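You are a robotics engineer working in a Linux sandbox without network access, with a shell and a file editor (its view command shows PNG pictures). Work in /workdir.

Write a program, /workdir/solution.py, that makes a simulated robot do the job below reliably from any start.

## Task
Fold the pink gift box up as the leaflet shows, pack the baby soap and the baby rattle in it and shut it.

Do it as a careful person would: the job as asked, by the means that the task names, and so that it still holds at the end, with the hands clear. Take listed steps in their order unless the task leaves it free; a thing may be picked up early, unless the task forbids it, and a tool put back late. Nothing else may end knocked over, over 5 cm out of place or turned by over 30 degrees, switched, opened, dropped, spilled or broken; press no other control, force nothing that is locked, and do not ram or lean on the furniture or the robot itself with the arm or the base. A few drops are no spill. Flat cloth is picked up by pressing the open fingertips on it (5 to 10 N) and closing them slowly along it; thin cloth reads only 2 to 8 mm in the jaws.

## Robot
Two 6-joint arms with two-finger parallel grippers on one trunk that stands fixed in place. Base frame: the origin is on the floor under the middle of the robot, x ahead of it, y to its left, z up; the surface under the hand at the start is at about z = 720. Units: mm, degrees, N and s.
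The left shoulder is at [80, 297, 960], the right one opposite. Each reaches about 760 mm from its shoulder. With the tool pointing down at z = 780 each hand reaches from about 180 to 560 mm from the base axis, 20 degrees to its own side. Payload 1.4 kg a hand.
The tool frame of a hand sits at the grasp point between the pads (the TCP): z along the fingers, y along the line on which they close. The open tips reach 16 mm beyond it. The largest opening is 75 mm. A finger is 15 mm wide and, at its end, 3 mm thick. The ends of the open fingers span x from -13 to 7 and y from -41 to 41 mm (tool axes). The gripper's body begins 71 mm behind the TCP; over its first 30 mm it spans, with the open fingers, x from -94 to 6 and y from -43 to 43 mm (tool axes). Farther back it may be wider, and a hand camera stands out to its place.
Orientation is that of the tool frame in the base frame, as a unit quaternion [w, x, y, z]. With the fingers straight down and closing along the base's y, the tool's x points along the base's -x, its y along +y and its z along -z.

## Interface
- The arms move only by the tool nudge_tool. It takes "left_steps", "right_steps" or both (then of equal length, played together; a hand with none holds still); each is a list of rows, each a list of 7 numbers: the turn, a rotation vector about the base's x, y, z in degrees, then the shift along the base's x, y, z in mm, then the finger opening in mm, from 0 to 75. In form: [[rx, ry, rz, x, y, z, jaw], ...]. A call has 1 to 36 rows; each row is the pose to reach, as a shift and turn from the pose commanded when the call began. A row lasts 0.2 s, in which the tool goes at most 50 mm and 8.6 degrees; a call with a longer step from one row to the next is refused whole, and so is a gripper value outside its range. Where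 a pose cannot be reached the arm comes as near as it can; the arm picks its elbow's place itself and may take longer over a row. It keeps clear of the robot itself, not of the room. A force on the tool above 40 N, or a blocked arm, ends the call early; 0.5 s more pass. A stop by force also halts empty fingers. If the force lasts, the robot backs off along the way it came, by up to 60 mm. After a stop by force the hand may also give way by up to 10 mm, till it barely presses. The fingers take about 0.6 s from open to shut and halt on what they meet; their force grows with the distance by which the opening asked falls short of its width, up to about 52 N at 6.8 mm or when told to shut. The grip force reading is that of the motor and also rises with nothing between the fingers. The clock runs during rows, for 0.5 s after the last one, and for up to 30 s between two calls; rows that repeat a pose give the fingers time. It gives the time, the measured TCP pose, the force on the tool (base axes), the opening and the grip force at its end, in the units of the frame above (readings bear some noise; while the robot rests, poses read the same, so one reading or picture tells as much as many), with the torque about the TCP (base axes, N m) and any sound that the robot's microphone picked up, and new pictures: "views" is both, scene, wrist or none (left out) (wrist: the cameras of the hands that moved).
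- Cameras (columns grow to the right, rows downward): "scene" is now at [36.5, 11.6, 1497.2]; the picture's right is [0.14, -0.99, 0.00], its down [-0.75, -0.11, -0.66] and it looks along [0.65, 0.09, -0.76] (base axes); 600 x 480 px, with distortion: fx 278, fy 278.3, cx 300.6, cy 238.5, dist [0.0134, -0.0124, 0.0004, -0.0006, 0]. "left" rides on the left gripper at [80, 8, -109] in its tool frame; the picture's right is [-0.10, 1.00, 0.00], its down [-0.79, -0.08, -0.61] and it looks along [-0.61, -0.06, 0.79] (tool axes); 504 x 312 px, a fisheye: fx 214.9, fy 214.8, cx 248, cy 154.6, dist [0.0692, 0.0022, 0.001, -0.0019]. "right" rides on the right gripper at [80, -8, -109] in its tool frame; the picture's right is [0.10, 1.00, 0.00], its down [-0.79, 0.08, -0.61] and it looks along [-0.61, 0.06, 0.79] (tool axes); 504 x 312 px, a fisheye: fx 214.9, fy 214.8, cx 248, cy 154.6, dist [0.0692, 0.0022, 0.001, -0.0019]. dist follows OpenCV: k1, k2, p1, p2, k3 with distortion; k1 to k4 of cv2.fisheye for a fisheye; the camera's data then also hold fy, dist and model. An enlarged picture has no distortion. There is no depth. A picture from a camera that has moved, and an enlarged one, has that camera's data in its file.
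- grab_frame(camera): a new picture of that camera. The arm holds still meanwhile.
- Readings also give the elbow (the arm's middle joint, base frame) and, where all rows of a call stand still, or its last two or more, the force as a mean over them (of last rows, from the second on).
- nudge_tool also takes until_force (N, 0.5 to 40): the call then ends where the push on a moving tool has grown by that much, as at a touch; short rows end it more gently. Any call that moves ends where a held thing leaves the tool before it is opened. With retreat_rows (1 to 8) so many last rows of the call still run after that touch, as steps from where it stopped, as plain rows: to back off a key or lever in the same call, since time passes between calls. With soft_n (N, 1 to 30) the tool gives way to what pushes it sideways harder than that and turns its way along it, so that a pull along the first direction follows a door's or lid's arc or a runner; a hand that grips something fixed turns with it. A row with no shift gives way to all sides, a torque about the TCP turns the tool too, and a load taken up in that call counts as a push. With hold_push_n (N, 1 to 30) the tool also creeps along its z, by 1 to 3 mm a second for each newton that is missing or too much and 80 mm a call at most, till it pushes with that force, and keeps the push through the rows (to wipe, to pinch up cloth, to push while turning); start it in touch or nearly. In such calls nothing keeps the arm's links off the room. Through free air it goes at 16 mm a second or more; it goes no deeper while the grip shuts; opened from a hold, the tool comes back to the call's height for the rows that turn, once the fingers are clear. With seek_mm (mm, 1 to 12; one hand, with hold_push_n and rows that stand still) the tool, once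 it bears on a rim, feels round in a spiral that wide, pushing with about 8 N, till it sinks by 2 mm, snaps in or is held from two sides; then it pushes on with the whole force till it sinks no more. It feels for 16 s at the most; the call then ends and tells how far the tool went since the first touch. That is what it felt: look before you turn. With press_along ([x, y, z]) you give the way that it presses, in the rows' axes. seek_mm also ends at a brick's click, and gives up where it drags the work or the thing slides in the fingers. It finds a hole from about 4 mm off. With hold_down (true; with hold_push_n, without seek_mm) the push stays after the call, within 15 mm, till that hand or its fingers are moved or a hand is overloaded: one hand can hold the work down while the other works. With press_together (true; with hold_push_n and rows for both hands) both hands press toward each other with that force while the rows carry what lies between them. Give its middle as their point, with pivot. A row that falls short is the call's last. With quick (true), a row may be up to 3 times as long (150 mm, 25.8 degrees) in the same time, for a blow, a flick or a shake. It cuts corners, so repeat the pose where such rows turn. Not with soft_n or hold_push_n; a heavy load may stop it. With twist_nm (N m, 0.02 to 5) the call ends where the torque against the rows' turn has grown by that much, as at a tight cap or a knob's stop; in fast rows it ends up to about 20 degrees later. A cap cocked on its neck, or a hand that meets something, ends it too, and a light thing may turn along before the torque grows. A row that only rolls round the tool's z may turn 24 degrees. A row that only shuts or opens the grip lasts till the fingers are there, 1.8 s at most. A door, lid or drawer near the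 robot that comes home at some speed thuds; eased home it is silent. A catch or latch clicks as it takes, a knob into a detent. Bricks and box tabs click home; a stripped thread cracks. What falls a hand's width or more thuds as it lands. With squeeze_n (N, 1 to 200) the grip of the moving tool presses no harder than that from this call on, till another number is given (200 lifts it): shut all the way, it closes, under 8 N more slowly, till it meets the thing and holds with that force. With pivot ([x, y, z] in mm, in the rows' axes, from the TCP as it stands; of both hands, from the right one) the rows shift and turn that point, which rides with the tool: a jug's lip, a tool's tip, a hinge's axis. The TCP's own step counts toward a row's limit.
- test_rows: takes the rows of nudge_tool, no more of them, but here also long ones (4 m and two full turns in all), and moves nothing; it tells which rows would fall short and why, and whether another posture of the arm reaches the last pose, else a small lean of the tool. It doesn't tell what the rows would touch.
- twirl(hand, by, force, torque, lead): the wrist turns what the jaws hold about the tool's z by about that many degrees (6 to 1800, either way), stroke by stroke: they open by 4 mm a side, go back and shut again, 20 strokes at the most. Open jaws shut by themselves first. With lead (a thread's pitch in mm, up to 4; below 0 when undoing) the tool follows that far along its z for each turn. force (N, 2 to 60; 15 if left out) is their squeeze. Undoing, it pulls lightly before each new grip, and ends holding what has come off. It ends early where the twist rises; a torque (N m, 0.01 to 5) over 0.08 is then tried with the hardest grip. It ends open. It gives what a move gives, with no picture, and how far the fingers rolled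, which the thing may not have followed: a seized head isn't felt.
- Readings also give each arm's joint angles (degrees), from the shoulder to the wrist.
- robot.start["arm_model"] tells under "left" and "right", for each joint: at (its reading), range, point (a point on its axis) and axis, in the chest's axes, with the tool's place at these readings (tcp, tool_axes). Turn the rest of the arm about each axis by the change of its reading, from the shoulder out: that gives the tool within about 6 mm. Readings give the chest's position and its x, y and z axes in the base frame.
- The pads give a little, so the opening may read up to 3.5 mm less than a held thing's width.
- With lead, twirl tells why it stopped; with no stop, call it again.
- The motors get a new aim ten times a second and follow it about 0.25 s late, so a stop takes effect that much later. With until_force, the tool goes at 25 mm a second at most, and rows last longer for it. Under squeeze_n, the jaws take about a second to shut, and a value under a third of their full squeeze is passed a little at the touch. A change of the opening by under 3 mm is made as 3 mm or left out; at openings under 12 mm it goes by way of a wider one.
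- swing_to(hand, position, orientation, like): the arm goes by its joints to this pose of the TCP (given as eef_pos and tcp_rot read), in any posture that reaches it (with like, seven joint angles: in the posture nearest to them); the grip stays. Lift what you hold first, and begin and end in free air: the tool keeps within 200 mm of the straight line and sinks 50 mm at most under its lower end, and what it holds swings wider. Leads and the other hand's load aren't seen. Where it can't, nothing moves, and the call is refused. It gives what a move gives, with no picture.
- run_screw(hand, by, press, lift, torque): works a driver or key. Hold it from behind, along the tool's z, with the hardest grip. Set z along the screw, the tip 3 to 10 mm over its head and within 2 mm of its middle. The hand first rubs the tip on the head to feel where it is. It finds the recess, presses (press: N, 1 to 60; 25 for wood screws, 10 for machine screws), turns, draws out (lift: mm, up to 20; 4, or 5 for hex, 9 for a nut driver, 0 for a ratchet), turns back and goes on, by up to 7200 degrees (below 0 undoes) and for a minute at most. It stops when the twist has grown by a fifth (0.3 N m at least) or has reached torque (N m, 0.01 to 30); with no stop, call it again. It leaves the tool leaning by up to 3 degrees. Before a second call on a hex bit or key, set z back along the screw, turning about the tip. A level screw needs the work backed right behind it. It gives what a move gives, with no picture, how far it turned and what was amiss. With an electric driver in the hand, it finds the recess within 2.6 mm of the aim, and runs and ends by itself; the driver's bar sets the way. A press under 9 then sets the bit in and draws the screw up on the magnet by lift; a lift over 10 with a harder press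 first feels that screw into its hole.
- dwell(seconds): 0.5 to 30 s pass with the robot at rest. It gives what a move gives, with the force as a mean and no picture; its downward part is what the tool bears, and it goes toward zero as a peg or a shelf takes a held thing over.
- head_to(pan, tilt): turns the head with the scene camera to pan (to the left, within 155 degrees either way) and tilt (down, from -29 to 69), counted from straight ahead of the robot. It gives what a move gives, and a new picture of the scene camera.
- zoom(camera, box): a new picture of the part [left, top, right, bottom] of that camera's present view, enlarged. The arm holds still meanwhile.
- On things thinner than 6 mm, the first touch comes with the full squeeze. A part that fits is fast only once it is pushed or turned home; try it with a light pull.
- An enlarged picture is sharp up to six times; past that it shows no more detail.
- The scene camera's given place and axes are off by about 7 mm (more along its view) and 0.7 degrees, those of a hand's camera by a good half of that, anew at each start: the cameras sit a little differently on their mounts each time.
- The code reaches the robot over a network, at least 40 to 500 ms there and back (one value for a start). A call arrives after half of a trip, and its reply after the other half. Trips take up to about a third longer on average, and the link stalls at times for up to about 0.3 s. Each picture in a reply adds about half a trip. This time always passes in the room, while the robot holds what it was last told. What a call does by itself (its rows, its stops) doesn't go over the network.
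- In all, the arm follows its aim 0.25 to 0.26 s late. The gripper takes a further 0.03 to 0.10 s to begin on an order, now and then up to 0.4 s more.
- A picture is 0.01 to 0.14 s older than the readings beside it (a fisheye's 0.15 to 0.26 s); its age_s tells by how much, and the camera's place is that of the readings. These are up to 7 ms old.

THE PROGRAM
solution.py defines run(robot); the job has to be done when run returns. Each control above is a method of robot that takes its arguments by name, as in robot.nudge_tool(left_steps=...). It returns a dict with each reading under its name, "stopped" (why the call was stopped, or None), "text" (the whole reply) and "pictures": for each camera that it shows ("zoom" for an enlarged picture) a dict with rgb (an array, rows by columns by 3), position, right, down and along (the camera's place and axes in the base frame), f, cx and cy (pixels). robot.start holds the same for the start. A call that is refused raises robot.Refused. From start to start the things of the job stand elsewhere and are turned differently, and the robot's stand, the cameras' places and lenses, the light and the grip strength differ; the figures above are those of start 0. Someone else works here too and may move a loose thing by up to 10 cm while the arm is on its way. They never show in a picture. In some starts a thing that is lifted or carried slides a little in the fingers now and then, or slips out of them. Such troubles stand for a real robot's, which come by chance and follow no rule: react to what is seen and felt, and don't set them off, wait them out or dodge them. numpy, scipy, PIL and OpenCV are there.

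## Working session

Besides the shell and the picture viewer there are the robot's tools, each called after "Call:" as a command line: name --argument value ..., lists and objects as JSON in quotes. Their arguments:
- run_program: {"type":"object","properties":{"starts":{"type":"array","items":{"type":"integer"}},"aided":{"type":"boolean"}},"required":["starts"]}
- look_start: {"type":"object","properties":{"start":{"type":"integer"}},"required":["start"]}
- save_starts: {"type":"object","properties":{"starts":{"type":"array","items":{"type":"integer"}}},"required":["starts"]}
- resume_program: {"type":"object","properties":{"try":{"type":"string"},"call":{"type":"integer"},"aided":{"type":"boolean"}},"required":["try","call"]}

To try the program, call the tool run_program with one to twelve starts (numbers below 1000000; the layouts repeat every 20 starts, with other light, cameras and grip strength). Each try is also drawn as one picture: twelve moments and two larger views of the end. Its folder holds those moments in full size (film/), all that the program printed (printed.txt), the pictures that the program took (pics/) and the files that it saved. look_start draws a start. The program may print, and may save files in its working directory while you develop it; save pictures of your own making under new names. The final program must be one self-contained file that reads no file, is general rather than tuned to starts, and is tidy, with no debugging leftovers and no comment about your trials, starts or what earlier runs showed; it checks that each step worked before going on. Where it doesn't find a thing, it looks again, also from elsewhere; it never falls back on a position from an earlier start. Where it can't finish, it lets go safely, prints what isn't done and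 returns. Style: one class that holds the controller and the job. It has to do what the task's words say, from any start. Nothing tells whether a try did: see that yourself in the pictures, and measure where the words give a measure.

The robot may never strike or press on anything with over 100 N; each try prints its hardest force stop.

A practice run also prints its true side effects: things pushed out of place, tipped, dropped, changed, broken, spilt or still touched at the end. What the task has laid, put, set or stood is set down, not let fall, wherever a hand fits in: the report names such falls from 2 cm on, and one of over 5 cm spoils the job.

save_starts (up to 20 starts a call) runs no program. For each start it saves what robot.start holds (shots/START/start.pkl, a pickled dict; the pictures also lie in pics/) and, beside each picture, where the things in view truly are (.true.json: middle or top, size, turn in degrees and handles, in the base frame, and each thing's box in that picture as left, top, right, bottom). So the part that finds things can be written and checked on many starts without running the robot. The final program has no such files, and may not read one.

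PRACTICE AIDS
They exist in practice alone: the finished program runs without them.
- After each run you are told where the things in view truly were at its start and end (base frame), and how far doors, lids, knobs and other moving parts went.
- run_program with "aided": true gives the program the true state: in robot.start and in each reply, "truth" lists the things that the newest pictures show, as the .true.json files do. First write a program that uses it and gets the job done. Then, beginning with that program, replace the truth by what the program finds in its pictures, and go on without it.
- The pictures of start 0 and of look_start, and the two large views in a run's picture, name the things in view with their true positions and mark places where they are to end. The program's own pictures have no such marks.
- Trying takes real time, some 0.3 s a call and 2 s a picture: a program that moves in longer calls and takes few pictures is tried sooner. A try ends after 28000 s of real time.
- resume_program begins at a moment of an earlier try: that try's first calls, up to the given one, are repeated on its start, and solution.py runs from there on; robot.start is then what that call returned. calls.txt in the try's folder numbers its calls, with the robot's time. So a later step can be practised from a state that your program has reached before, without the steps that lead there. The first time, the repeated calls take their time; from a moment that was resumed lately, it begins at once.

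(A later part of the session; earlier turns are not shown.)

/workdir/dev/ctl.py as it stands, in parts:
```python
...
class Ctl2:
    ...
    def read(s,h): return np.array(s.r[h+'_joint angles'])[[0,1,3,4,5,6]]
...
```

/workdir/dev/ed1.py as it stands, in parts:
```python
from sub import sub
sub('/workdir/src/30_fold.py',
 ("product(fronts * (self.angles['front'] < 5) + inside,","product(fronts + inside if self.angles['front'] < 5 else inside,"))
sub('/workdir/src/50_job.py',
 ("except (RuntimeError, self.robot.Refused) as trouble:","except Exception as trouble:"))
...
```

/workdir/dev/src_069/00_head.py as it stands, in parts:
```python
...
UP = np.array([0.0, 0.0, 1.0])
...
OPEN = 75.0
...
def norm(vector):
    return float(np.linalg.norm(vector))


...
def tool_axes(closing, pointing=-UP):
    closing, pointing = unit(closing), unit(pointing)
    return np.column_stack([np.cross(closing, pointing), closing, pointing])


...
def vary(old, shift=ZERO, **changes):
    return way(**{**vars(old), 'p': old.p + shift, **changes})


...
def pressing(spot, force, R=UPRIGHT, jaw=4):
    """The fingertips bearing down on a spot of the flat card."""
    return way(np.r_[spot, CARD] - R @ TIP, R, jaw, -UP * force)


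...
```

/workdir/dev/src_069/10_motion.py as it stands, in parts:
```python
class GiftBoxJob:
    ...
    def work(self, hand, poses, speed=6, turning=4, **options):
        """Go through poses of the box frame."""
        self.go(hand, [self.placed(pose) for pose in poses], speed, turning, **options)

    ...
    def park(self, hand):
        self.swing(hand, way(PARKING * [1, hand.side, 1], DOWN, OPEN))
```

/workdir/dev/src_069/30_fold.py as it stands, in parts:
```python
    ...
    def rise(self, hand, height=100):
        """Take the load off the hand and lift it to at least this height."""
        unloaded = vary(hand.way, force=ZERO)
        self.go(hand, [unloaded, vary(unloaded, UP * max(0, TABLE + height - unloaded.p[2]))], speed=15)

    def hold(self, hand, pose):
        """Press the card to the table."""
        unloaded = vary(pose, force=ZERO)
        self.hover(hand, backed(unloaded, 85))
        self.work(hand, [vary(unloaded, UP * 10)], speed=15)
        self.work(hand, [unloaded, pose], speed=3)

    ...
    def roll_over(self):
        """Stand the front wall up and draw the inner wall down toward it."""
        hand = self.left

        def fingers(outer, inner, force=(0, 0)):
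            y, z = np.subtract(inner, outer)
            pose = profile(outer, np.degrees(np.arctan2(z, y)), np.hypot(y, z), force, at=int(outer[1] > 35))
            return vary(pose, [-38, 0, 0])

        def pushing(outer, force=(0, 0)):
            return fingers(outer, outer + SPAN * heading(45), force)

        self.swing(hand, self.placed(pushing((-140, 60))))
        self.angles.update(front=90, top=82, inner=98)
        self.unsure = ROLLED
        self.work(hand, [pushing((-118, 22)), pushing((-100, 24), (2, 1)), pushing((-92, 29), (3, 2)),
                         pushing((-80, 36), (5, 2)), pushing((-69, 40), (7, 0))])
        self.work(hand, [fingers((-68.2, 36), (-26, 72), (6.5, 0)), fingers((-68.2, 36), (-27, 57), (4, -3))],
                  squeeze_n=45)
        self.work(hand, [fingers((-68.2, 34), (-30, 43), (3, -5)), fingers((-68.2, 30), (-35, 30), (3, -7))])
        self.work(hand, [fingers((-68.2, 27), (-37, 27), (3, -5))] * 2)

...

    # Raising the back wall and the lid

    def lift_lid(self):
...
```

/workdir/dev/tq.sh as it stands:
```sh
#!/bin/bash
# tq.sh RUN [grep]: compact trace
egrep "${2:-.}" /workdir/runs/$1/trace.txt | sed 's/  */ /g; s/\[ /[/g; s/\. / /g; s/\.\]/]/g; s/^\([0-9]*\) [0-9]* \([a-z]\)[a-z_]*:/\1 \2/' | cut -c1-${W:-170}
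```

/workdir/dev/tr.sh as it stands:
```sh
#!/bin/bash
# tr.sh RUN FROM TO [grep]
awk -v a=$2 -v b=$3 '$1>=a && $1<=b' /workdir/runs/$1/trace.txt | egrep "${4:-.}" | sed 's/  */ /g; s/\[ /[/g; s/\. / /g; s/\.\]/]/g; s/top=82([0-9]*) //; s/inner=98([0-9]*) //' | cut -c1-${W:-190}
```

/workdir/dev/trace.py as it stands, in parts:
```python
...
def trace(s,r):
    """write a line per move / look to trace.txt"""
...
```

```bash
cd /workdir && python3 - <<'E'
p='src/30_fold.py'; s=open(p).read()
s=s.replace('''    # Raising the back wall and the lid
''','''    def seat_tabs(self):
        """Press on the top of the locked front wall, which sinks its tabs all the way into their slots."""
        self.hold(self.left, vary(pressing((0, -61), 22, tool_axes([-1, 0, 0]), OPEN), UP * 53))
        self.work(self.left, [vary(self.left.way)] * 0 or [])
        self.rise(self.left, 140)
        self.park(self.left)

    # Raising the back wall and the lid
''').replace('''        self.work(self.left, [vary(self.left.way)] * 0 or [])
''','')
open(p,'w').write(s)
p='src/50_job.py'; s=open(p).read()
s=s.replace('''                           top=82, inner=98)
''','''                           top=90, inner=90)
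        self.seat_tabs()
''')
open(p,'w').write(s)
E
./b2.sh dev/j3.py; cat dev/j3.py; cat src/20_sight.py
```

```text
def job(s,r):
    trace(s,r); s.run()
    # Seeing the box

    def camera(self, hand=None, window=None):
        """A new picture of a hand's camera or else the scene camera, with its calibrated place."""
        name = hand.name if hand else 'scene'
        if window is None:
            picture = self.robot.grab_frame(camera=name)['pictures'][name]
        else:
            picture = self.robot.zoom(camera=name, box=[int(v) for v in window])['pictures']['zoom']
        if hand:
            p, R = self.felt_pose(hand)
            p, R = p + R @ hand.mount[0], R @ hand.mount[1]
        else:
            p = picture['position'] + self.head_shift
            R = self.head_turn @ squared_up([picture[key] for key in ('right', 'down', 'along')])
        return self.developed(picture, p, R, hand)

    @staticmethod
    def developed(picture, p, R, hand):
        """A camera with its picture's pinkness and the part that the robot itself does not hide."""
        rgb = cv2.GaussianBlur(picture['rgb'].astype(np.float32), (0, 0), 0.8)
        pink, bright = rgb @ np.float32([1, -2, 1]), rgb.max(2)
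        black = (bright < 0.37 * np.percentile(bright, 85)) & (pink < 12)
        black = cv2.morphologyEx(black.astype(np.uint8), cv2.MORPH_OPEN, np.ones((6, 6), np.uint8))
        clear = 1 - cv2.dilate(black, np.ones((7, 7), np.uint8), borderValue=1).astype(np.float32)
        camera = SimpleNamespace(p=p, R=R, lens=picture, rgb=rgb, pink=pink, clear=clear, hand=hand)
        if not hand:
            cv2.fillPoly(clear, [np.round(project(camera, UNDER_CHEST)).astype(np.int32)], 0)
        return camera

    def close_up(self, points, margin=8):
        """An enlarged scene picture that holds the points."""
        pixels = project(self.overview, np.reshape(points, (-1, 3)))
        middle, half = (pixels.max(0) + pixels.min(0)) / 2, np.ptp(pixels, axis=0) / 2 + margin
        size = np.array(self.overview.pink.shape[::-1])
        half = size * np.clip(max(half / size), 1 / 12, 1 / 2)
        middle = np.clip(middle, half, size - half)
        return self.camera(window=np.r_[middle - half, middle + half])

    def find_box(self, camera):
        """Search the table for the box's outline; gives its x, y and turn."""
        step, reach = 4.0, 320
        grid = table_grid((150 - reach, 700 + reach), (-400 - reach, 400 + reach), step, CARD)
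        pixels = project(camera, grid)
        pink = sample(np.clip(camera.pink / PINK - 1, -1, 1) * camera.clear, pixels)
        pink *= (grid - camera.p) @ camera.R[:, 2] > 0
        guess = self.place if self.place is not None else [400, 0]
        best = -np.inf, None
        for yaw in range(0, 360, 3):
            shape = np.zeros((int(2 * reach / step),) * 2, np.uint8)
            for points in corners(panel_frames([*guess[:2], yaw], self.angles)):
                rays = points - camera.p
                shadow = camera.p + rays * (TABLE + CARD - camera.p[2]) / rays[:, 2:]
                cells = (shadow[:, :2] - guess[:2] + reach) / step
                cv2.fillPoly(shape, [np.round(cells[:, ::-1]).astype(np.int32)], 1)
            template = 2 * shape.astype(np.float32) - cv2.dilate(shape, np.ones((13, 13), np.uint8))
            score = cv2.matchTemplate(pink, template, cv2.TM_CCORR) / abs(template).sum()
            score -= 0 if self.place is None else abs(wrap(yaw - self.place[2])) / 1000
            cell = np.unravel_index(score.argmax(), score.shape)
            if score[cell] > best[0]:
                best = score[cell], np.r_[grid[cell][:2] + reach, yaw]
        return best[1]

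    def fit(self, cameras, reaches, slack, loose=(), camera_slack=None):
        """Fit the box's place, its angles and the cameras' places to the cut edges in the pictures.

        `slack` is how far the box may be from where it is thought to be, `loose` the same for
        panels' angles, `camera_slack` for the cameras (mm, degrees). Gives the share of the
        edges in view that were found, and the information on all unknowns.
        """
        loose = dict(loose)
        spread = [slack, slack, slack / 2] + [loose.get(name, 0.01) for name in PANELS]
        for camera in cameras:
            spread += list(np.repeat(camera_slack or ((1.5, 0.4) if camera.hand else (0.01, 0.001)), 3))
        prior, moved, first = 1 / np.square(spread), np.zeros(len(spread)), 3 + len(PANELS)
        for reach in reaches:
            frames = panel_frames(self.place, self.angles)
            blocks, misses, looked = [], [], 0
            for k, camera in enumerate(cameras):
                points, number, pixels, normals, found = match_edges(camera, frames, reach)
                points, number, pixels, normals = (v[found] for v in (points, number, pixels, normals))
                miss, *shifted = (((project(camera, points + shift) - pixels) * normals).sum(1)
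                                  for shift in np.r_[[ZERO], np.eye(3) * 0.01])
                slope = (np.array(shifted) - miss).T / 0.01
                block = np.zeros((len(miss), len(spread)))
                block[:, :2] = slope[:, :2]
                block[:, 2] = np.radians(np.cross(points - frames[1][0], slope)[:, 2])
                for j, (panel, R, t) in enumerate(zip(PANELS.values(), *frames)):
                    moment = np.cross(points - R @ panel.pivot - t, slope) @ R @ panel.axis
                    block[:, 3 + j] = np.radians(moment) * MOVES[number, j]
                block[:, first + 6 * k:][:, :6] = -np.c_[slope, np.radians(np.cross(points - camera.p, slope))]
                blocks.append(block)
                misses.append(miss)
                looked += len(found)
            J, miss, scale, step = np.vstack(blocks), np.concatenate(misses), max(0.6, reach / 4), 0 * moved
            for _ in range(5):
                weight = 0.25 / (scale ** 2 + (miss + J @ step) ** 2)
                information = J.T @ (J * weight[:, None]) + np.diag(prior)
                step = -np.linalg.solve(information, J.T @ (weight * miss) + prior * moved)
            moved += step
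            self.place = self.place + step[:3]
            self.angles = {name: angle + change for (name, angle), change in zip(self.angles.items(), step[3:])}
            for camera, change in zip(cameras, step[first:].reshape(-1, 6)):
                camera.p, camera.R = camera.p + change[:3], turn(*change[3:]) @ camera.R
        return np.sum(abs(miss + J @ step) < 1) / max(looked, 20), information

    def scan(self, cameras, unsure):
        """Try each unsure panel at all angles in its range, and keep the one that the pictures bear out."""
        for name, (low, high) in unsure.items():
            later = [k for k, other in enumerate(PANELS) if other in unsure and name in lineage(other)[1:]]
            own = MOVES[:, list(PANELS).index(name)] & ~MOVES[:, later].any(1)
            wanted = own[EDGES[:, 0].astype(int)]

            def support(angle):
                frames = panel_frames(self.place, {**self.angles, name: angle})
                return sum(edge_support(camera, frames, wanted) for camera in cameras)

            self.angles[name] = max(np.arange(low, high + 1, 2.0), key=support)

    def rough_angles(self):
        """The unsure angles' ranges, narrowed by the box's silhouette if a whole chain of panels is unsure."""
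        chain = [name for name in ('front', 'top', 'back', 'lid') if name in self.unsure][-2:]
        if len(chain) < 2:
            return self.unsure
        view, ranges = self.camera(), dict(self.unsure)

        def covered(angles):
            return pink_covered(view, panel_frames(self.place, {**self.angles, **dict(zip(chain, angles))}))

        for name, angle in zip(chain, max(product(*(np.linspace(*ranges[name], 24) for name in chain)), key=covered)):
            self.angles[name], ranges[name] = angle, np.clip([angle - 8, angle + 8], *ranges[name])
        return ranges

    def track(self, cameras, unsure, slack):
        """Bring the box's place and its unsure angles up to date; tells whether the pictures agree."""
        loose = {name: 3 for name, angle in self.angles.items() if abs(angle) > 1 or name in unsure}
        known = {name: angle for name, angle in self.angles.items() if name not in unsure}
        self.fit(cameras, (3 * slack, 2 * slack, 6, 4), slack, {**loose, **dict.fromkeys(unsure, 40)})
        self.angles.update(known)
        self.scan(cameras, unsure)
        share, _ = self.fit(cameras, (5, 3, 2, 2), slack, loose)
        self.angles.update(known)
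        return share > 0.4

    def box_close_up(self, margin=8):
        return self.close_up(np.vstack(corners(panel_frames(self.place, self.angles))), margin)

    def look(self, hand=None, slack=4):
        """Measure the box anew, with the panels for which `self.unsure` gives a range of angles."""
        self.wait(0.5)
        if not hand and self.angles['back'] > 5:
            self.unsure = {**self.unsure, **RAISED}
        place, angles = self.place, self.angles
        midway = {name: np.mean(limits) for name, limits in self.unsure.items()}
        for searches, guess in ((0, {}), (2, {}), (2, midway)):
            self.angles = {**angles, **guess}
            for _ in range(searches):
                self.place = self.find_box(self.camera())
                self.rough_angles()
            unsure = self.unsure if hand else self.rough_angles()
            cameras = [self.box_close_up(8 + 6 * searches)] + ([self.camera(hand)] if hand and not searches else [])
            if self.track(cameras, unsure, slack + 2 * searches):
                self.unsure = {}
                return
            self.place, self.angles = place, angles
        raise RuntimeError('the box is not to be seen as it should be')

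    # Calibrating the cameras and the arms on the flat blank

    def calibrate_scene(self):
        for hand in self.hands:
            self.park(hand)
        self.head_turn, self.head_shift = np.eye(3), ZERO
        for pan, tilt in ((0, 62), (15, 55), (-15, 55)):
            self.reply = self.robot.head_to(pan=pan, tilt=tilt)
            self.wait(0.5)
            self.overview, self.place = self.camera(), None
            self.place = self.find_box(self.overview)
            camera = self.box_close_up(12)
            p, R = camera.p, camera.R
            if self.fit([camera], (18, 10, 6, 4, 2, 2), 20, camera_slack=(6, 0.6))[0] > 0.5:
                self.head_turn, self.head_shift = camera.R @ R.T, camera.p - p
                return
        raise RuntimeError('the flat box is not to be seen')

    def survey(self, hand):
        """Note where the hand's camera truly is at these readings, by what it sees of the blank."""
        camera, place = self.camera(hand), self.place
        if not hand.views:
            seen = self.find_box(camera)
            about = turn(z=place[2] - seen[2])
            camera.p, camera.R = about @ (camera.p - [*seen[:2], 0]) + [*place[:2], 0], about @ camera.R
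        share, information = self.fit([camera], (20, 14, 10, 6, 4, 3, 2, 2), 0.01, camera_slack=(20, 4))
        if share > 0.5:
            spread = np.linalg.inv(information)[-6:, -6:] + np.diag([0.5] * 3 + [0.02] * 3)
            hand.views.append(SimpleNamespace(q=self.felt_joints(hand), p=camera.p, R=camera.R,
                                              weight=np.linalg.cholesky(np.linalg.inv(spread)).T))
            if len(hand.views) < 3:
                self.calibrate_hands()

    def sight_fingertips(self, hand):
        """Note where the hand's camera sees the ends of its own open fingers, which stay dark in all pictures."""
        picture = self.robot.zoom(camera=hand.name, box=[168, 100, 328, 200])['pictures']['zoom']
        bright = cv2.GaussianBlur(picture['rgb'].max(2).astype(np.float32), (0, 0), 0.8)
        hand.glimpses.append(np.minimum(bright / np.percentile(bright, 70), 1))
        bright, middle, ends = np.max(hand.glimpses, 0), np.array([picture['cx'], picture['cy']]), []
        for expected in tips_in_view(*hand.given_mount):
            (left, top), (right, bottom) = (np.maximum(middle + picture['f'] * (expected + reach), 0).astype(int)
                                            for reach in (-0.11, 0.12))
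            window = bright[top:bottom, left:right]
            dark = (window < np.percentile(window, (1, 70)).mean()).astype(np.uint8)
            dark = cv2.morphologyEx(dark, cv2.MORPH_OPEN, np.ones((3, 3)))
            _, labels, sizes, _ = cv2.connectedComponentsWithStats(dark)
            rows, columns = np.nonzero(labels == np.r_[0, sizes[1:, cv2.CC_STAT_AREA]].argmax())
            if rows.min() > 0:
                ends.append([left + columns[rows <= rows.min() + 4].mean(), top + rows.min()])
        hand.tips = (np.array(ends) - middle) / picture['f'] if len(ends) == 2 else None

    def calibrate_hands(self):
        """Solve for the arms' errors, the cameras' mounts and the scene camera's error on the table."""
        middle = np.array([*self.place[:2], 0])
        spread = [0.6] * 3 + [2.5] * 3 + [15] * 3 + [0.3, 0.5, 0.3] + [4] * 3 + [0.4] * 3

        def mount(hand, change):
            return hand.given_mount[0] + change[:3], hand.given_mount[1] @ turn(*change[3:])

        @cache
        def hand_misfit(number, own, scene):
            hand, own = self.hands[number], np.array(own)
            about, shift = turn(z=scene[2]), np.r_[scene[:2], 0]
            seat, tilt = mount(hand, own[12:])
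            q = np.mean([view.q for view in hand.views] or [hand.home], 0)
            misses = [own / spread, (true_pose(hand, q, own[:12])[0] - forward(hand, q)[0]) / 5]
            if hand.tips is not None:
                misses.append((tips_in_view(seat, tilt) - hand.tips).ravel() / 0.002)
            for view in hand.views:
                p, R = true_pose(hand, view.q, own[:12])
                misses.append(view.weight @ np.r_[p + R @ seat - about @ (view.p - middle) - middle - shift,
                                                  turn_of(R @ tilt @ (about @ view.R).T)])
            return np.concatenate(misses)

        def misfit(unknowns):
            return np.concatenate([unknowns[36:] / [12, 12, 0.7]] + [
                hand_misfit(k, tuple(unknowns[18 * k:][:18]), tuple(unknowns[36:])) for k in (0, 1)])

        unknowns = least_squares(misfit, np.zeros(39), loss='soft_l1', f_scale=2, ftol=1e-3,
                                 x_scale=spread * 2 + [12, 12, 0.7]).x
        about, shift = turn(z=unknowns[38]), np.r_[unknowns[36:38], 0]
        for hand, own in zip(self.hands, unknowns[:36].reshape(2, 18)):
            hand.error, hand.mount = own[:12], mount(hand, own[12:])
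            hand.way = way(*true_pose(hand, hand.q), hand.way.jaw)
            for view in hand.views:
                view.p, view.R = about @ (view.p - middle) + middle + shift, about @ view.R
        eye = self.overview.lens['position']
        self.head_shift = about @ (eye + self.head_shift - middle) + middle + shift - eye
        self.head_turn = about @ self.head_turn
        self.place = self.place + unknowns[36:]

    def calibrate(self, views):
        for hand in self.hands:
            for x, y, z, yaw, roll, pitch in SURVEY[:views]:
                R = turn(z=yaw * hand.side) @ DOWN @ turn(y=-pitch) @ turn(x=roll * hand.side)
                self.swing(hand, way([x, y * hand.side, TABLE + z], R, OPEN))
                self.wait(0.5)
                if len(hand.glimpses) < 5:
                    self.sight_fingertips(hand)
                self.survey(hand)
            self.park(hand)
        self.calibrate_hands()
        for hand in self.hands:
            if len(hand.views) < 3 or norm(hand.mount[0] - hand.given_mount[0]) > 18:
                raise RuntimeError(f'the pictures of the {hand.name} hand do not agree')
```

Call:
run_program --starts '[144,147,146,116]' --aided true

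```text
start 144: the program ran to its end; ended at 1408 s after 845 calls; force stops 0; side effects: none; picture: runs/071_start144/film.png
truly, at the start (base frame, mm): pink gift box middle [277.0, -57.0, 721.0], turned 143.0 degrees; baby soap middle [494.0, 169.0, 729.0], turned 52.0 degrees; pink gift box inside top [276.0, -58.0, 723.0], turned 143.0 degrees; baby rattle middle [413.0, -407.0, 729.0], turned 72.0 degrees; right pink door handle screw middle [441.0, 633.0, 884.0], turned to 0.0 degrees (shut 0.0, open 720.0); right pink door pivot pin middle [408.0, 649.0, 866.0], slid to -0.0 (shut 0.0, open 8.0); pink gift box left back ear middle [312.0, -199.0, 721.0], turned to 0.0 degrees (shut 90.0, open 0.0); screwdriver middle [618.0, 401.0, 733.0], turned 42.0 degrees; pink gift box left lid wing middle [248.0, -265.0, 721.0], turned to 0.0 degrees (shut 90.0, open 0.0); pink gift box left side middle [368.0, -125.0, 721.0], turned to -0.0 degrees (shut 90.0, open 0.0); loose right pink cabinet door middle [592.0, 677.0, 855.0], turned 132.0 degrees; pink gift box back wall middle [221.0, -132.0, 721.0], turned to -0.0 degrees (shut 90.0, open 0.0); pink gift box lid middle [168.0, -202.0, 721.0], turned to -0.0 degrees (shut 90.0, open 0.0); pink gift box lid flap middle [118.0, -269.0, 721.0], turned to 0.0 degrees (shut 90.0, open 0.0); pink gift box left front ear middle [423.0, -51.0, 721.0], turned to -0.0 degrees (shut 90.0, open 0.0); gift box leaflet middle [626.0, -252.0, 853.0], turned -98.0 degrees
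truly, at the end (base frame, mm): pink gift box middle [379.0, 39.0, 721.0], turned -180.0 degrees; screwdriver middle [580.0, -519.0, 731.0], turned 84.0 degrees; screwdriver middle [618.0, 401.0, 733.0], turned 42.0 degrees; pink gift box wall top middle [379.0, 103.0, 775.0], turned to 89.8 degrees (shut 90.0, open 0.0); pink gift box right front ear middle [322.0, 102.0, 747.0], turned to 89.6 degrees (shut 90.0, open 0.0); pink gift box front wall middle [379.0, 106.0, 748.0], turned to 89.5 degrees (shut 90.0, open 0.0); pink gift box inner wall middle [379.0, 99.0, 748.0], turned to 89.4 degrees (shut 90.0, open 0.0); pink gift box lid flap middle [379.0, 94.0, 750.0], turned to 86.2 degrees (shut 90.0, open 0.0); gift box leaflet middle [626.0, -252.0, 853.0], turned -98.0 degrees; loose right pink cabinet door middle [592.0, 677.0, 855.0], turned 132.0 degrees; pink gift box right side middle [293.0, 39.0, 748.0], turned to 91.2 degrees (shut 90.0, open 0.0); pink gift box right lid wing middle [298.0, 34.0, 753.0], turned to 90.7 degrees (shut 90.0, open 0.0); pink gift box lid middle [379.0, 32.0, 773.0], turned to 93.6 degrees (shut 90.0, open 0.0); pink gift box right back ear middle [323.0, -24.0, 747.0], turned to 89.5 degrees (shut 90.0, open 0.0); pink gift box back wall middle [380.0, -28.0, 748.0], turned to 87.7 degrees (shut 90.0, open 0.0)
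truly, parts that move: right pink door handle screw turns from 0 (shut) to 720 (open) degrees: 0 at the start, 0 to 0 on the way, 0 at the end; right pink door pivot pin slides from 0 (shut) to 8 (open) mm: -0 at the start, -0 to -0 on the way, -0 at the end; pink gift box left back ear turns from 90 (shut) to 0 (open) degrees: 0 at the start, -51.4 to 162.3 on the way, 89.5 at the end; pink gift box left lid wing turns from 90 (shut) to 0 (open) degrees: 0 at the start, 0 to 162.1 on the way, 94.6 at the end; pink gift box left side turns from 90 (shut) to 0 (open) degrees: -0 at the start, -0 to 152.7 on the way, 89.5 at the end; pink gift box back wall turns from 90 (shut) to 0 (open) degrees: -0 at the start, -1.3 to 90.5 on the way, 87.7 at the end; pink gift box lid turns from 90 (shut) to 0 (open) degrees: -0 at the start, -0.2 to 93.6 on the way, 93.6 at the end; pink gift box lid flap turns from 90 (shut) to 0 (open) degrees: 0 at the start, 0 to 113.6 on the way, 86.2 at the end
NOTE 332 515.8 stopped in row 17 (left hand): the arm was blocked (hand on something outside); the comman ['stopped in row 17 (left hand): the arm was blocked (hand on something outside); the commanded pose is now the measured one']
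NOTE 346 536.9 stopped in row 20 (left hand): the arm was blocked (hand on something outside); the comman ['stopped in row 20 (left hand): the arm was blocked (hand on something outside); the commanded pose is now the measured one']
NOTE 360 559.5 stopped in row 23 (left hand): the arm was blocked (hand on something outside); the comman ['stopped in row 23 (left hand): the arm was blocked (hand on something outside); the commanded pose is now the measured one']
NOTE 550 866.4 stopped in row 2 (left hand): the held thing left the tool; the commanded pose is now the  ['stopped in row 2 (left hand): the held thing left the tool; the commanded pose is now the measured one']
NOTE 569 912.9  ['heard: click, click']
NOTE 639 1045.0 stopped in row 10 (right hand): the arm was blocked (hand on something outside); the comma ['stopped in row 10 (right hand): the arm was blocked (hand on something outside); the commanded pose is now the measured one']
NOTE 640 1046.9 stopped in row 3 (right hand): the arm was blocked (hand on something outside); the comman ['stopped in row 3 (right hand): the arm was blocked (hand on something outside); the commanded pose is now the measured one']
The box is folded, packed and shut.

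start 147: the program ran to its end; ended at 1589 s after 846 calls; force stops 0; side effects: none; picture: runs/071_start147/film.png
truly, at the start (base frame, mm): pink gift box middle [302.0, 32.0, 721.0], turned -158.0 degrees; baby soap middle [493.0, 285.0, 729.0], turned -11.0 degrees; pink gift box inside top [302.0, 30.0, 723.0], turned -158.0 degrees; baby rattle middle [470.0, -316.0, 729.0], turned -69.0 degrees; right pink door pivot pin middle [408.0, 749.0, 866.0], slid to -0.0 (shut 0.0, open 8.0); screwdriver middle [618.0, 501.0, 733.0], turned 42.0 degrees; loose right pink cabinet door middle [592.0, 777.0, 855.0], turned 132.0 degrees; screwdriver middle [580.0, -419.0, 731.0], turned 84.0 degrees; pink gift box lid flap middle [400.0, -214.0, 721.0], turned to 0.0 degrees (shut 90.0, open 0.0); pink gift box right lid wing middle [276.0, -177.0, 721.0], turned to 0.0 degrees (shut 90.0, open 0.0); cabinet top panel middle [234.0, -765.0, 740.0], turned -94.0 degrees; pink gift box inner wall middle [245.0, 174.0, 721.0], turned to -0.0 degrees (shut 90.0, open 0.0); pink gift box left front ear middle [372.0, 160.0, 721.0], turned to -0.0 degrees (shut 90.0, open 0.0); pink gift box lid middle [369.0, -136.0, 721.0], turned to -0.0 degrees (shut 90.0, open 0.0); loose left teal cabinet door middle [644.0, 760.0, 750.0], turned 117.0 degrees; pink gift box wall top middle [256.0, 146.0, 721.0], turned to -0.0 degrees (shut 90.0, open 0.0)
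truly, at the end (base frame, mm): pink gift box middle [374.0, 41.0, 721.0], turned 178.0 degrees; screwdriver middle [580.0, -419.0, 731.0], turned 84.0 degrees; pink gift box wall top middle [377.0, 104.0, 775.0], turned to 89.4 degrees (shut 90.0, open 0.0); pink gift box right front ear middle [320.0, 106.0, 748.0], turned to 89.6 degrees (shut 90.0, open 0.0); pink gift box front wall middle [377.0, 107.0, 748.0], turned to 89.5 degrees (shut 90.0, open 0.0); screwdriver middle [618.0, 501.0, 733.0], turned 42.0 degrees; pink gift box inner wall middle [377.0, 100.0, 748.0], turned to 89.8 degrees (shut 90.0, open 0.0); pink gift box lid flap middle [377.0, 96.0, 750.0], turned to 86.2 degrees (shut 90.0, open 0.0); cabinet top panel middle [234.0, -765.0, 740.0], turned -94.0 degrees; pink gift box right side middle [288.0, 44.0, 748.0], turned to 89.9 degrees (shut 90.0, open 0.0); pink gift box right lid wing middle [293.0, 39.0, 753.0], turned to 91.1 degrees (shut 90.0, open 0.0); pink gift box lid middle [374.0, 34.0, 773.0], turned to 93.5 degrees (shut 90.0, open 0.0); pink gift box right back ear middle [315.0, -21.0, 748.0], turned to 89.5 degrees (shut 90.0, open 0.0); pink gift box back wall middle [372.0, -27.0, 748.0], turned to 87.7 degrees (shut 90.0, open 0.0)
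truly, parts that move: right pink door pivot pin slides from 0 (shut) to 8 (open) mm: -0 at the start, -0 to -0 on the way, -0 at the end; pink gift box lid flap turns from 90 (shut) to 0 (open) degrees: 0 at the start, 0 to 112.1 on the way, 86.2 at the end; pink gift box right lid wing turns from 90 (shut) to 0 (open) degrees: 0 at the start, 0 to 156.4 on the way, 91.1 at the end; pink gift box inner wall turns from 90 (shut) to 0 (open) degrees: -0 at the start, -0 to 110.5 on the way, 89.8 at the end; pink gift box left front ear turns from 90 (shut) to 0 (open) degrees: -0 at the start, -65.8 to 161.3 on the way, 89.6 at the end; pink gift box lid turns from 90 (shut) to 0 (open) degrees: -0 at the start, -0.2 to 93.5 on the way, 93.5 at the end; pink gift box wall top turns from 90 (shut) to 0 (open) degrees: -0 at the start, -0.1 to 93.6 on the way, 89.4 at the end; pink gift box front wall turns from 90 (shut) to 0 (open) degrees: -0 at the start, -0.1 to 90.6 on the way, 89.5 at the end
NOTE 548 999.9  ['heard: click, click']
NOTE 632 1169.0 stopped in row 10 (right hand): the arm was blocked (hand on something outside); the comma ['stopped in row 10 (right hand): the arm was blocked (hand on something outside); the commanded pose is now the measured one']
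NOTE 633 1170.8 stopped in row 3 (right hand): the arm was blocked (hand on something outside); the comman ['stopped in row 3 (right hand): the arm was blocked (hand on something outside); the commanded pose is now the measured one']
The box is folded, packed and shut.

start 146: the program ran to its end; ended at 1595 s after 840 calls; force stops 0; side effects: none; picture: runs/071_start146/film.png
truly, at the start (base frame, mm): pink gift box middle [310.0, -97.0, 721.0], turned 147.0 degrees; baby soap middle [534.0, 178.0, 729.0], turned -88.0 degrees; pink gift box inside top [309.0, -99.0, 723.0], turned 147.0 degrees; baby rattle middle [501.0, -343.0, 729.0], turned 97.0 degrees; right pink door pivot pin middle [458.0, 650.0, 866.0], slid to -0.0 (shut 0.0, open 8.0); pink gift box lid flap middle [165.0, -319.0, 721.0], turned to 0.0 degrees (shut 90.0, open 0.0); screwdriver middle [668.0, 401.0, 733.0], turned 42.0 degrees; pink gift box left lid wing middle [294.0, -307.0, 721.0], turned to 0.0 degrees (shut 90.0, open 0.0); loose right pink cabinet door middle [642.0, 677.0, 855.0], turned 132.0 degrees; pink gift box lid middle [211.0, -249.0, 721.0], turned to -0.0 degrees (shut 90.0, open 0.0); pink gift box left back ear middle [354.0, -236.0, 721.0], turned to 0.0 degrees (shut 90.0, open 0.0); loose left teal cabinet door middle [694.0, 660.0, 750.0], turned 117.0 degrees; pink gift box back wall middle [259.0, -175.0, 721.0], turned to -0.0 degrees (shut 90.0, open 0.0); loose right teal cabinet door middle [711.0, 687.0, 776.0], turned 116.0 degrees; cabinet top panel middle [284.0, -865.0, 740.0], turned -94.0 degrees; loose left pink cabinet door middle [736.0, 690.0, 802.0], turned 117.0 degrees
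truly, at the end (base frame, mm): pink gift box middle [377.0, 42.0, 721.0], turned -179.0 degrees; pink gift box wall top middle [377.0, 106.0, 775.0], turned to 89.9 degrees (shut 90.0, open 0.0); screwdriver middle [630.0, -518.0, 731.0], turned 84.0 degrees; pink gift box front wall middle [377.0, 109.0, 748.0], turned to 89.5 degrees (shut 90.0, open 0.0); pink gift box inner wall middle [377.0, 102.0, 748.0], turned to 89.4 degrees (shut 90.0, open 0.0); pink gift box lid flap middle [377.0, 97.0, 749.0], turned to 85.9 degrees (shut 90.0, open 0.0); screwdriver middle [668.0, 401.0, 733.0], turned 42.0 degrees; pink gift box right side middle [291.0, 41.0, 748.0], turned to 91.0 degrees (shut 90.0, open 0.0); pink gift box right lid wing middle [295.0, 37.0, 753.0], turned to 89.8 degrees (shut 90.0, open 0.0); pink gift box lid middle [378.0, 35.0, 773.0], turned to 93.8 degrees (shut 90.0, open 0.0); loose right pink cabinet door middle [642.0, 677.0, 855.0], turned 132.0 degrees; pink gift box right back ear middle [321.0, -22.0, 747.0], turned to 89.5 degrees (shut 90.0, open 0.0); pink gift box back wall middle [378.0, -26.0, 748.0], turned to 87.7 degrees (shut 90.0, open 0.0)
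truly, parts that move: right pink door pivot pin slides from 0 (shut) to 8 (open) mm: -0 at the start, -0 to -0 on the way, -0 at the end; pink gift box lid flap turns from 90 (shut) to 0 (open) degrees: 0 at the start, 0 to 116.7 on the way, 85.9 at the end; pink gift box left lid wing turns from 90 (shut) to 0 (open) degrees: 0 at the start, 0 to 159.4 on the way, 93.4 at the end; pink gift box lid turns from 90 (shut) to 0 (open) degrees: -0 at the start, -0.1 to 93.8 on the way, 93.8 at the end; pink gift box left back ear turns from 90 (shut) to 0 (open) degrees: 0 at the start, -64.7 to 160.4 on the way, 89.5 at the end; pink gift box back wall turns from 90 (shut) to 0 (open) degrees: -0 at the start, -1 to 90.5 on the way, 87.7 at the end; pink gift box right front ear turns from 90 (shut) to 0 (open) degrees: -0 at the start, -56.9 to 168.9 on the way, 89.6 at the end; pink gift box left side turns from 90 (shut) to 0 (open) degrees: -0 at the start, -0 to 156.8 on the way, 89.5 at the end
NOTE 81 124.2 stopped in row 4 (right hand): the arm was blocked (hand on something outside); the comman ['stopped in row 4 (right hand): the arm was blocked (hand on something outside); the commanded pose is now the measured one']
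NOTE 82 126.3 stopped in row 4 (right hand): the arm was blocked (hand on something outside); the comman ['stopped in row 4 (right hand): the arm was blocked (hand on something outside); the commanded pose is now the measured one']
NOTE 84 130.1 stopped in row 2 (right hand): the arm was blocked (hand on something outside); the comman ['stopped in row 2 (right hand): the arm was blocked (hand on something outside); the commanded pose is now the measured one']
NOTE 553 1023.1  ['heard: click, click']
NOTE 621 1169.4 stopped in row 10 (right hand): the arm was blocked (hand on something outside); the comma ['stopped in row 10 (right hand): the arm was blocked (hand on something outside); the commanded pose is now the measured one']
The box is folded, packed and shut.

start 116: the program ran to its end; ended at 1528 s after 860 calls; force stops 1, the hardest at 40 N; side effects: none; picture: runs/071_start116/film.png
truly, at the start (base frame, mm): pink gift box middle [306.0, 33.0, 721.0], turned 162.0 degrees; baby soap middle [462.0, 365.0, 729.0], turned -127.0 degrees; pink gift box inside top [305.0, 31.0, 723.0], turned 162.0 degrees; baby rattle middle [489.0, -197.0, 729.0], turned 134.0 degrees; cabinet top panel middle [284.0, -715.0, 740.0], turned -94.0 degrees; screwdriver middle [630.0, -369.0, 731.0], turned 84.0 degrees; pink gift box lid flap middle [222.0, -218.0, 721.0], turned to 0.0 degrees (shut 90.0, open 0.0); pink gift box left lid wing middle [344.0, -174.0, 721.0], turned to 0.0 degrees (shut 90.0, open 0.0); pink gift box lid middle [248.0, -139.0, 721.0], turned to -0.0 degrees (shut 90.0, open 0.0); pink gift box inner wall middle [354.0, 177.0, 721.0], turned to -0.0 degrees (shut 90.0, open 0.0); pink gift box right front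 ear middle [228.0, 156.0, 721.0], turned to -0.0 degrees (shut 90.0, open 0.0); pink gift box wall top middle [345.0, 150.0, 721.0], turned to -0.0 degrees (shut 90.0, open 0.0); pink gift box left back ear middle [384.0, -91.0, 721.0], turned to 0.0 degrees (shut 90.0, open 0.0)
truly, at the end (base frame, mm): pink gift box middle [386.0, 37.0, 721.0], turned 180.0 degrees; cabinet top panel middle [284.0, -715.0, 740.0], turned -94.0 degrees; screwdriver middle [630.0, -369.0, 731.0], turned 84.0 degrees; pink gift box wall top middle [386.0, 100.0, 774.0], turned to 92.7 degrees (shut 90.0, open 0.0); pink gift box right front ear middle [329.0, 101.0, 748.0], turned to 89.6 degrees (shut 90.0, open 0.0); pink gift box front wall middle [386.0, 104.0, 748.0], turned to 89.5 degrees (shut 90.0, open 0.0); pink gift box inner wall middle [386.0, 97.0, 748.0], turned to 86.5 degrees (shut 90.0, open 0.0); pink gift box lid flap middle [386.0, 92.0, 750.0], turned to 86.4 degrees (shut 90.0, open 0.0); pink gift box right side middle [300.0, 37.0, 748.0], turned to 90.2 degrees (shut 90.0, open 0.0); pink gift box right lid wing middle [305.0, 33.0, 754.0], turned to 91.4 degrees (shut 90.0, open 0.0); screwdriver middle [668.0, 551.0, 733.0], turned 42.0 degrees; pink gift box lid middle [386.0, 30.0, 773.0], turned to 93.4 degrees (shut 90.0, open 0.0); pink gift box right back ear middle [329.0, -26.0, 748.0], turned to 89.5 degrees (shut 90.0, open 0.0); pink gift box back wall middle [386.0, -31.0, 748.0], turned to 87.7 degrees (shut 90.0, open 0.0)
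truly, parts that move: pink gift box lid flap turns from 90 (shut) to 0 (open) degrees: 0 at the start, 0 to 111.3 on the way, 86.4 at the end; pink gift box left lid wing turns from 90 (shut) to 0 (open) degrees: 0 at the start, 0 to 161.8 on the way, 94.5 at the end; pink gift box lid turns from 90 (shut) to 0 (open) degrees: -0 at the start, -0 to 93.4 on the way, 93.4 at the end; pink gift box inner wall turns from 90 (shut) to 0 (open) degrees: -0 at the start, -0 to 110.7 on the way, 86.5 at the end; pink gift box right front ear turns from 90 (shut) to 0 (open) degrees: -0 at the start, -56.5 to 169.9 on the way, 89.6 at the end; pink gift box wall top turns from 90 (shut) to 0 (open) degrees: -0 at the start, -0.1 to 97.8 on the way, 92.7 at the end; pink gift box left back ear turns from 90 (shut) to 0 (open) degrees: 0 at the start, -70.6 to 158.8 on the way, 89.5 at the end; pink gift box front wall turns from 90 (shut) to 0 (open) degrees: -0 at the start, -0.1 to 90.6 on the way, 89.5 at the end
topped in row 10 (left hand): the force on the tool passed its limit at 40 N (the readings are from after the stop); the commanded pose is now the me']
Trouble in the step "fold up the sides": stopped in row 10 (left hand): the force on the tool passed its limit at 40 N (the readings are from after the stop); the commanded pose is now the measured one
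   at call 219
NOTE 294 473.5 stopped in row 10 (left hand): the arm was blocked (hand on something outside); the comman ['stopped in row 10 (left hand): the arm was blocked (hand on something outside); the commanded pose is now the measured one']
NOTE 295 475.3 stopped in row 3 (left hand): the arm was blocked (hand on something outside); the command ['stopped in row 3 (left hand): the arm was blocked (hand on something outside); the commanded pose is now the measured one']
NOTE 309 500.9 stopped in row 10 (left hand): the arm was blocked (hand on something outside); the comman ['stopped in row 10 (left hand): the arm was blocked (hand on something outside); the commanded pose is now the measured one']
NOTE 310 502.7 stopped in row 3 (left hand): the arm was blocked (hand on something outside); the command ['stopped in row 3 (left hand): the arm was blocked (hand on something outside); the commanded pose is now the measured one']
NOTE 331 541.6 stopped in row 17 (left hand): the arm was blocked (hand on something outside); the comman ['stopped in row 17 (left hand): the arm was blocked (hand on something outside); the commanded pose is now the measured one']
NOTE 345 564.4 stopped in row 20 (left hand): the arm was blocked (hand on something outside); the comman ['stopped in row 20 (left hand): the arm was blocked (hand on something outside); the commanded pose is now the measured one']
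NOTE 346 566.6 stopped in row 5 (left hand): the arm was blocked (hand on something outside); the command ['stopped in row 5 (left hand): the arm was blocked (hand on something outside); the commanded pose is now the measured one']
NOTE 569 953.1 stopped in row 2 (left hand): the held thing left the tool; the commanded pose is now the  ['stopped in row 2 (left hand): the held thing left the tool; the commanded pose is now the measured one']
NOTE 571 955.6 stopped in row 2 (left hand): the held thing left the tool; the commanded pose is now the  ['stopped in row 2 (left hand): the held thing left the tool; the commanded pose is now the measured one']
NOTE 592 1012.3  ['heard: click, click']
The box is folded, packed and shut.
```

```bash
cd /workdir && for s in 144 147 146 116; do echo == $s; W=150 dev/tq.sh 071_start$s 'click|hold:|seat_tabs' | awk '/click/{f=1} f' | head -6; done; echo; W=190 dev/tr.sh 071_start146 70 100; echo; W=190 dev/tr.sh 071_start116 208 222
```

```text
== 144
569 p1238 l [-10 -66 14][-10 -49 52] j40 g9 F[2 -9 20] [379 40 180] sL=88.9 eFL=90.5 front=90.5 inner=97 top=82.8 click, click
581 h963 l [-36 -63 139][41 -62 139] j75 g0 F[4 -2 -1] [380 39 -179] 
584 LOOK hold:963 [1] err [-1 -2.3 -0.4] top=90(85) 
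585 h964 l [-34 -60 63][42 -61 65] j75 g0 F[0 0 2] [380 39 -179] 
586 h965 l [-33 -60 53][43 -60 53] j75 g0 F[2 0 26] [380 39 -179] inner=88.5 top=90.8 
587 s1252 l [-38 -59 122][38 -59 122] j75 g0 F[1 1 -3] [380 39 -179] 
== 147
548 p1238 l [-12 -65 13][-12 -47 51] j41 g8 F[2 -6 18] [377 35 180] inner=95.3 top=85.2 click, click
558 h963 l [-36 -64 140][40 -63 141] j75 g0 F[5 -3 -1] [378 35 -180] 
561 LOOK hold:963 [1] err [-0.9 -0.7 0.1] 
562 h964 l [-32 -61 65][44 -62 67] j75 g0 F[0 0 2] [378 35 -180] 
563 h965 l [-34 -58 55][42 -58 55] j74 g0 F[2 -2 26] [378 35 -180] inner=88.7 top=90.6 eBR=87.3 
564 s1252 l [-41 -60 124][35 -60 124] j75 g0 F[0 0 -2] [378 35 -180] 
== 146
553 p1238 l [-10 -66 14][-10 -48 52] j41 g9 F[-1 -9 17] [381 43 179] inner=94 top=86.5 front=90.5 click, click
563 h963 l [-37 -62 141][39 -61 141] j75 g0 F[5 -3 -1] [382 41 -180] 
566 LOOK hold:963 [1] err [1.2 -2.3 -0.4] 
567 h964 l [-32 -61 65][44 -62 66] j75 g0 F[-1 0 2] [382 41 -180] 
568 h965 l [-34 -58 55][41 -58 56] j74 g0 F[1 -1 25] [382 41 -180] inner=87.4 top=91.8 front=90.5 
569 s1252 l [-37 -59 122][40 -59 121] j75 g0 F[0 0 -2] [383 41 -180] front=89.5 
== 116
592 p1238 l [-9 -65 15][-9 -48 52] j39 g10 F[4 -8 21] [384 41 179] inner=86.6 top=93.9 click, click
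604 h963 l [-35 -61 138][41 -60 139] j75 g0 F[4 -3 -1] [387 39 180] 
607 LOOK hold:963 [1] err [-2.2 -1.3 0.2] top=90(94) inner=90(85) 
608 h964 l [-32 -61 63][44 -61 65] j75 g0 F[0 0 2] [387 39 180] 
609 h965 l [-34 -57 54][42 -58 55] j75 g0 F[1 1 24] [387 39 180] 
610 s1252 l [-39 -60 122][38 -60 122] j75 g0 F[1 0 -1] [387 39 180] 

70 LOOK lay_out_blank:1620 [1] err [-2.1 -1.2 -0.5] 
71 107 hold:963 r [3 42 86][3 47 86] j4 g0 F[0 -1 2] [310 -97 147] 
74 LOOK hold:963 [1] err [-2.1 -1.1 -0.5] 
75 111 hold:964 r [6 43 14][6 48 14] j4 g0 F[-1 0 1] [310 -97 147] 
76 114 hold:965 r [4 41 4][4 46 4] j4 g0 F[1 1 25] [310 -97 147] 
77 116 drag_blank:998 r [5 42 5][5 46 5] j3 g0 F[-2 10 26] [310 -97 147] 
78 118 drag_blank:998 r [8 31 5][8 35 6] j2 g0 F[-2 15 25] [314 -85 147] 
79 120 drag_blank:998 r [0 -114 5][0 -109 4] j4 g1 F[1 7 6] [381 10 147] 
80 122 drag_blank:998 r [-4 -127 4][-4 -122 3] j4 g0 F[-3 0 12] [387 16 146] 
82 126 drag_blank:998 r [5 -108 3][5 -103 2] j4 g0 F[-1 -1 2] [372 7 147] 
83 128 drag_blank:998 r [19 -80 1][19 -75 1] j4 g0 F[-6 -11 23] [345 -10 147] 
85 131 drag_blank:998 r [29 -50 -1][29 -44 0] j5 g4 F[-4 -10 20] [321 -27 148] 
86 133 drag_blank:1002 r [30 -42 3][30 -37 4] j4 g0 F[1 4 7] [313 -33 148] 
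87 135 drag_blank:1005 r [-7 10 73][-7 16 73] j4 g0 F[2 0 -1] [321 -27 148] 
89 141 drag_blank:1006 r [-156 356 205][-197 420 206] j75 g0 F[-3 0 1] [321 -27 148] 
94 LOOK drag_blank:1007 [0, 1] err [-1.4 -1.1 -0.9] 
96 150 hold:963 l [4 30 86][5 53 86] j21 g0 F[6 -3 0] [321 -27 148] 
99 LOOK hold:963 [1] err [-1.7 -1.5 -0.9] 
100 154 hold:964 l [6 43 14][6 48 14] j4 g0 F[0 1 2] [321 -27 148] 

208 313 land:1023 l [74 -53 11][150 -53 10] j75 g0 F[0 1 1] [384 46 179] 
209 316 land:1024 l [74 -53 -1][150 -53 -4] j75 g0 F[0 0 28] [384 46 179] 
210 317 pinch_up:1032 l [73 -49 2][140 -50 -1] j66 g13 F[4 1 28] [383 46 179] 
211 320 pinch_up:1039 l [75 -50 5][119 -50 36] j52 g0 F[2 -1 25] [384 46 179] sR=9.9 
212 324 pinch_up:1040 l [72 -48 10][147 -48 20] j74 g0 F[0 0 -3] [384 46 179] 
215 LOOK fold_up:1085 [1] err [-2.5 -1.2 0 ] sR=10(10) 
216 327 land:1023 l [73 -49 12][149 -49 11] j74 g0 F[-2 2 -3] [384 46 179] 
217 329 land:1024 l [74 -52 -1][149 -52 -3] j74 g0 F[1 2 30] [384 46 179] 
218 331 pinch_up:1032 l [72 -49 2][138 -49 -1] j66 g23 F[3 2 29] [383 46 179] 
219 334 pinch_up:1039 l [78 -49 4][129 -49 34] j58 g0 F[-2 2 3] [384 46 179] sR=18.2 
219 TROUBLE RuntimeError('stopped in row 10 (left hand): the force on the tool passed its limit at 40 N (the readings are from after the stop); the commanded pose is now the measured one') [
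220 335 let_go:1744 l [79 -50 5][131 -49 34] j58 g0 F[0 0 4] [384 46 179] sR=16.5 
221 337 let_go:1746 l [55 -47 31][108 -47 58] j58 g0 F[0 0 -2] [384 46 179] 
222 339 let_go:1747 l [52 -49 94][105 -49 121] j58 g0 F[0 1 -1] [384 46 179] 
```

```bash
cd /workdir && python3 - <<'E'
import glob,re,numpy as np
for run in sorted(glob.glob('runs/06[3-9]_*')+glob.glob('runs/07*')):
    try: L=open(run+'/trace.txt').read().split('\n')
    except: continue
    seq=[];out=[]
    for l in L:
        m=re.match(r'(\d+) \d+ drag_blank:(\d+) (.*)',l)
        if m:
            hands=re.findall(r'([lr]) \[',m[3]); F=[np.linalg.norm(np.array(f.split(),float)) for f in re.findall(r'F\[([^\]]*)\]',m[3])]
            pl=re.findall(r'\] \[([^\]]*)\]',m[3]); 
            if pl: seq.append((int(m[2]),hands,max(F),np.array(pl[-1].replace('.',' ').split(),float)[:3]))
        elif seq and 'LOOK' in l:
            ln=seq[0][0]; s=[x for x in seq if x[0]==ln]
            if len(s[0][1])==1:
                out.append(f"{s[0][1][0]} "+' '.join(f"{x[3][0]:.0f},{x[3][1]:.0f}" for x in s)+f" F{max(x[2] for x in s):.0f}")
            else: out.append(f"2 F{max(x[2] for x in s):.0f}")
            seq=[]
    print(run[5:],' | '.join(out))
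E
```

```text
063_start53 
064_start200 l 428,115 415,92 398,69 384,50 383,49 383,49 383,49 F20
064_start202 l 329,20 341,23 367,31 388,37 393,38 393,38 393,38 F27
064_start205 l 320,15 341,26 361,34 381,41 386,42 386,42 386,42 F25
064_start206 r 310,-97 318,-77 381,13 388,19 371,9 353,-2 331,-17 F29 | l 325,-20 346,2 370,27 387,46 390,49 390,49 390,49 F20
064_start208 l 301,37 323,39 365,40 388,39 391,39 392,39 392,39 F25
064_start210 l 324,-23 347,5 366,27 381,44 384,46 385,47 385,47 F21
064_start211 r 388,-67 386,-37 388,13 390,50 390,53 390,53 390,53 F25
064_start212 l 295,79 310,72 405,18 410,14 410,14 356,57 342,67 F25
064_start213 r 465,-36 439,-8 410,16 389,32 389,32 389,32 389,32 F21
064_start215 
064_start216 l 306,33 330,38 364,43 387,43 393,43 393,43 393,43 F25
064_start219 l 292,-42 323,-15 348,6 361,17 363,19 364,20 364,20 F24
065_start202 l 329,20 341,23 366,30 388,35 393,36 393,36 393,36 F25 | 2 F25 | 2 F23
065_start206 r 310,-97 317,-80 380,13 387,18 376,12 337,-14 337,-14 F30 | l 336,-14 352,5 372,29 386,46 389,50 389,50 389,50 F22 | 2 F23 | 2 F24
065_start208 l 301,37 321,40 360,40 386,39 392,39 392,39 392,39 F25 | 2 F25
065_start210 l 324,-23 347,5 365,26 382,44 385,47 385,47 385,47 F20 | 2 F24 | 2 F24
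065_start211 r 388,-67 386,-40 389,13 391,51 392,56 391,56 391,56 F24 | 2 F25
065_start212 l 295,79 309,73 403,18 410,14 409,15 357,56 343,66 F25 | 2 F24
065_start213 r 465,-37 438,-7 410,16 390,30 390,30 390,30 389,30 F22 | 2 F25 | 2 F24
065_start215 2 F24 | 2 F23
065_start216 l 306,33 331,38 366,42 388,44 393,43 393,43 393,43 F25 | 2 F23 | 2 F24
065_start217 l 393,119 391,106 387,75 384,45 384,39 384,39 384,39 F26 | 2 F25
065_start218 l 348,-11 360,5 379,31 383,37 383,38 383,38 383,38 F21 | 2 F26 | 2 F25
065_start219 l 293,-42 323,-15 349,6 363,18 365,20 365,20 365,20 F25 | 2 F24 | 2 F23
068_start100 l 427,111 416,92 400,70 387,53 387,52 387,52 387,52 F21 | 2 F23
068_start105 l 320,15 340,25 362,34 381,41 385,42 385,42 385,42 F25
068_start108 l 301,37 323,40 362,40 388,40 394,40 394,40 394,40 F25 | 2 F24 | 2 F20
068_start112 l 295,79 307,74 389,25 402,17 402,17 358,51 337,66 F27 | l 348,56 348,56 359,50 396,28 409,20 409,20 409,20 F26 | l 402,26 402,26 394,30 377,41 373,43 373,44 373,44 F20 | 2 F25 | 2 F19
068_start115 2 F23 | 2 F22
068_start127 l 302,32 323,37 367,41 399,41 399,41 399,41 399,41 F23 | 2 F22 | 2 F20
068_start55 2 F24 | 2 F22 | 2 F22
069_start100 l 428,115 414,90 398,66 385,50 385,49 385,49 384,49 F20 | 2 F25
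069_start105 l 320,15 341,26 371,39 378,42 382,43 382,43 382,43 F25
069_start108 l 301,37 321,39 364,40 390,39 395,39 395,39 395,39 F25 | 2 F24
069_start112 l 295,79 309,73 376,33 397,21 397,21 389,28 347,59 F25 | 2 F24 | 2 F25
071_start116 l 306,33 335,40 364,45 389,46 393,46 393,46 393,46 F24 | 2 F24 | 2 F24
071_start144 l 286,-48 315,-22 337,-2 358,16 359,16 359,16 359,16 F23 | l 359,16 365,24 372,34 380,43 382,45 382,45 382,45 F19 | 2 F25 | 2 F24
071_start146 r 310,-97 314,-85 381,10 387,16 372,7 345,-10 321,-27 F29 | l 321,-27 345,0 371,28 386,44 388,47 388,47 388,47 F21 | 2 F23 | 2 F24
071_start147 l 302,32 323,37 370,41 403,41 403,41 403,41 403,41 F25 | 2 F23 | 2 F21
```

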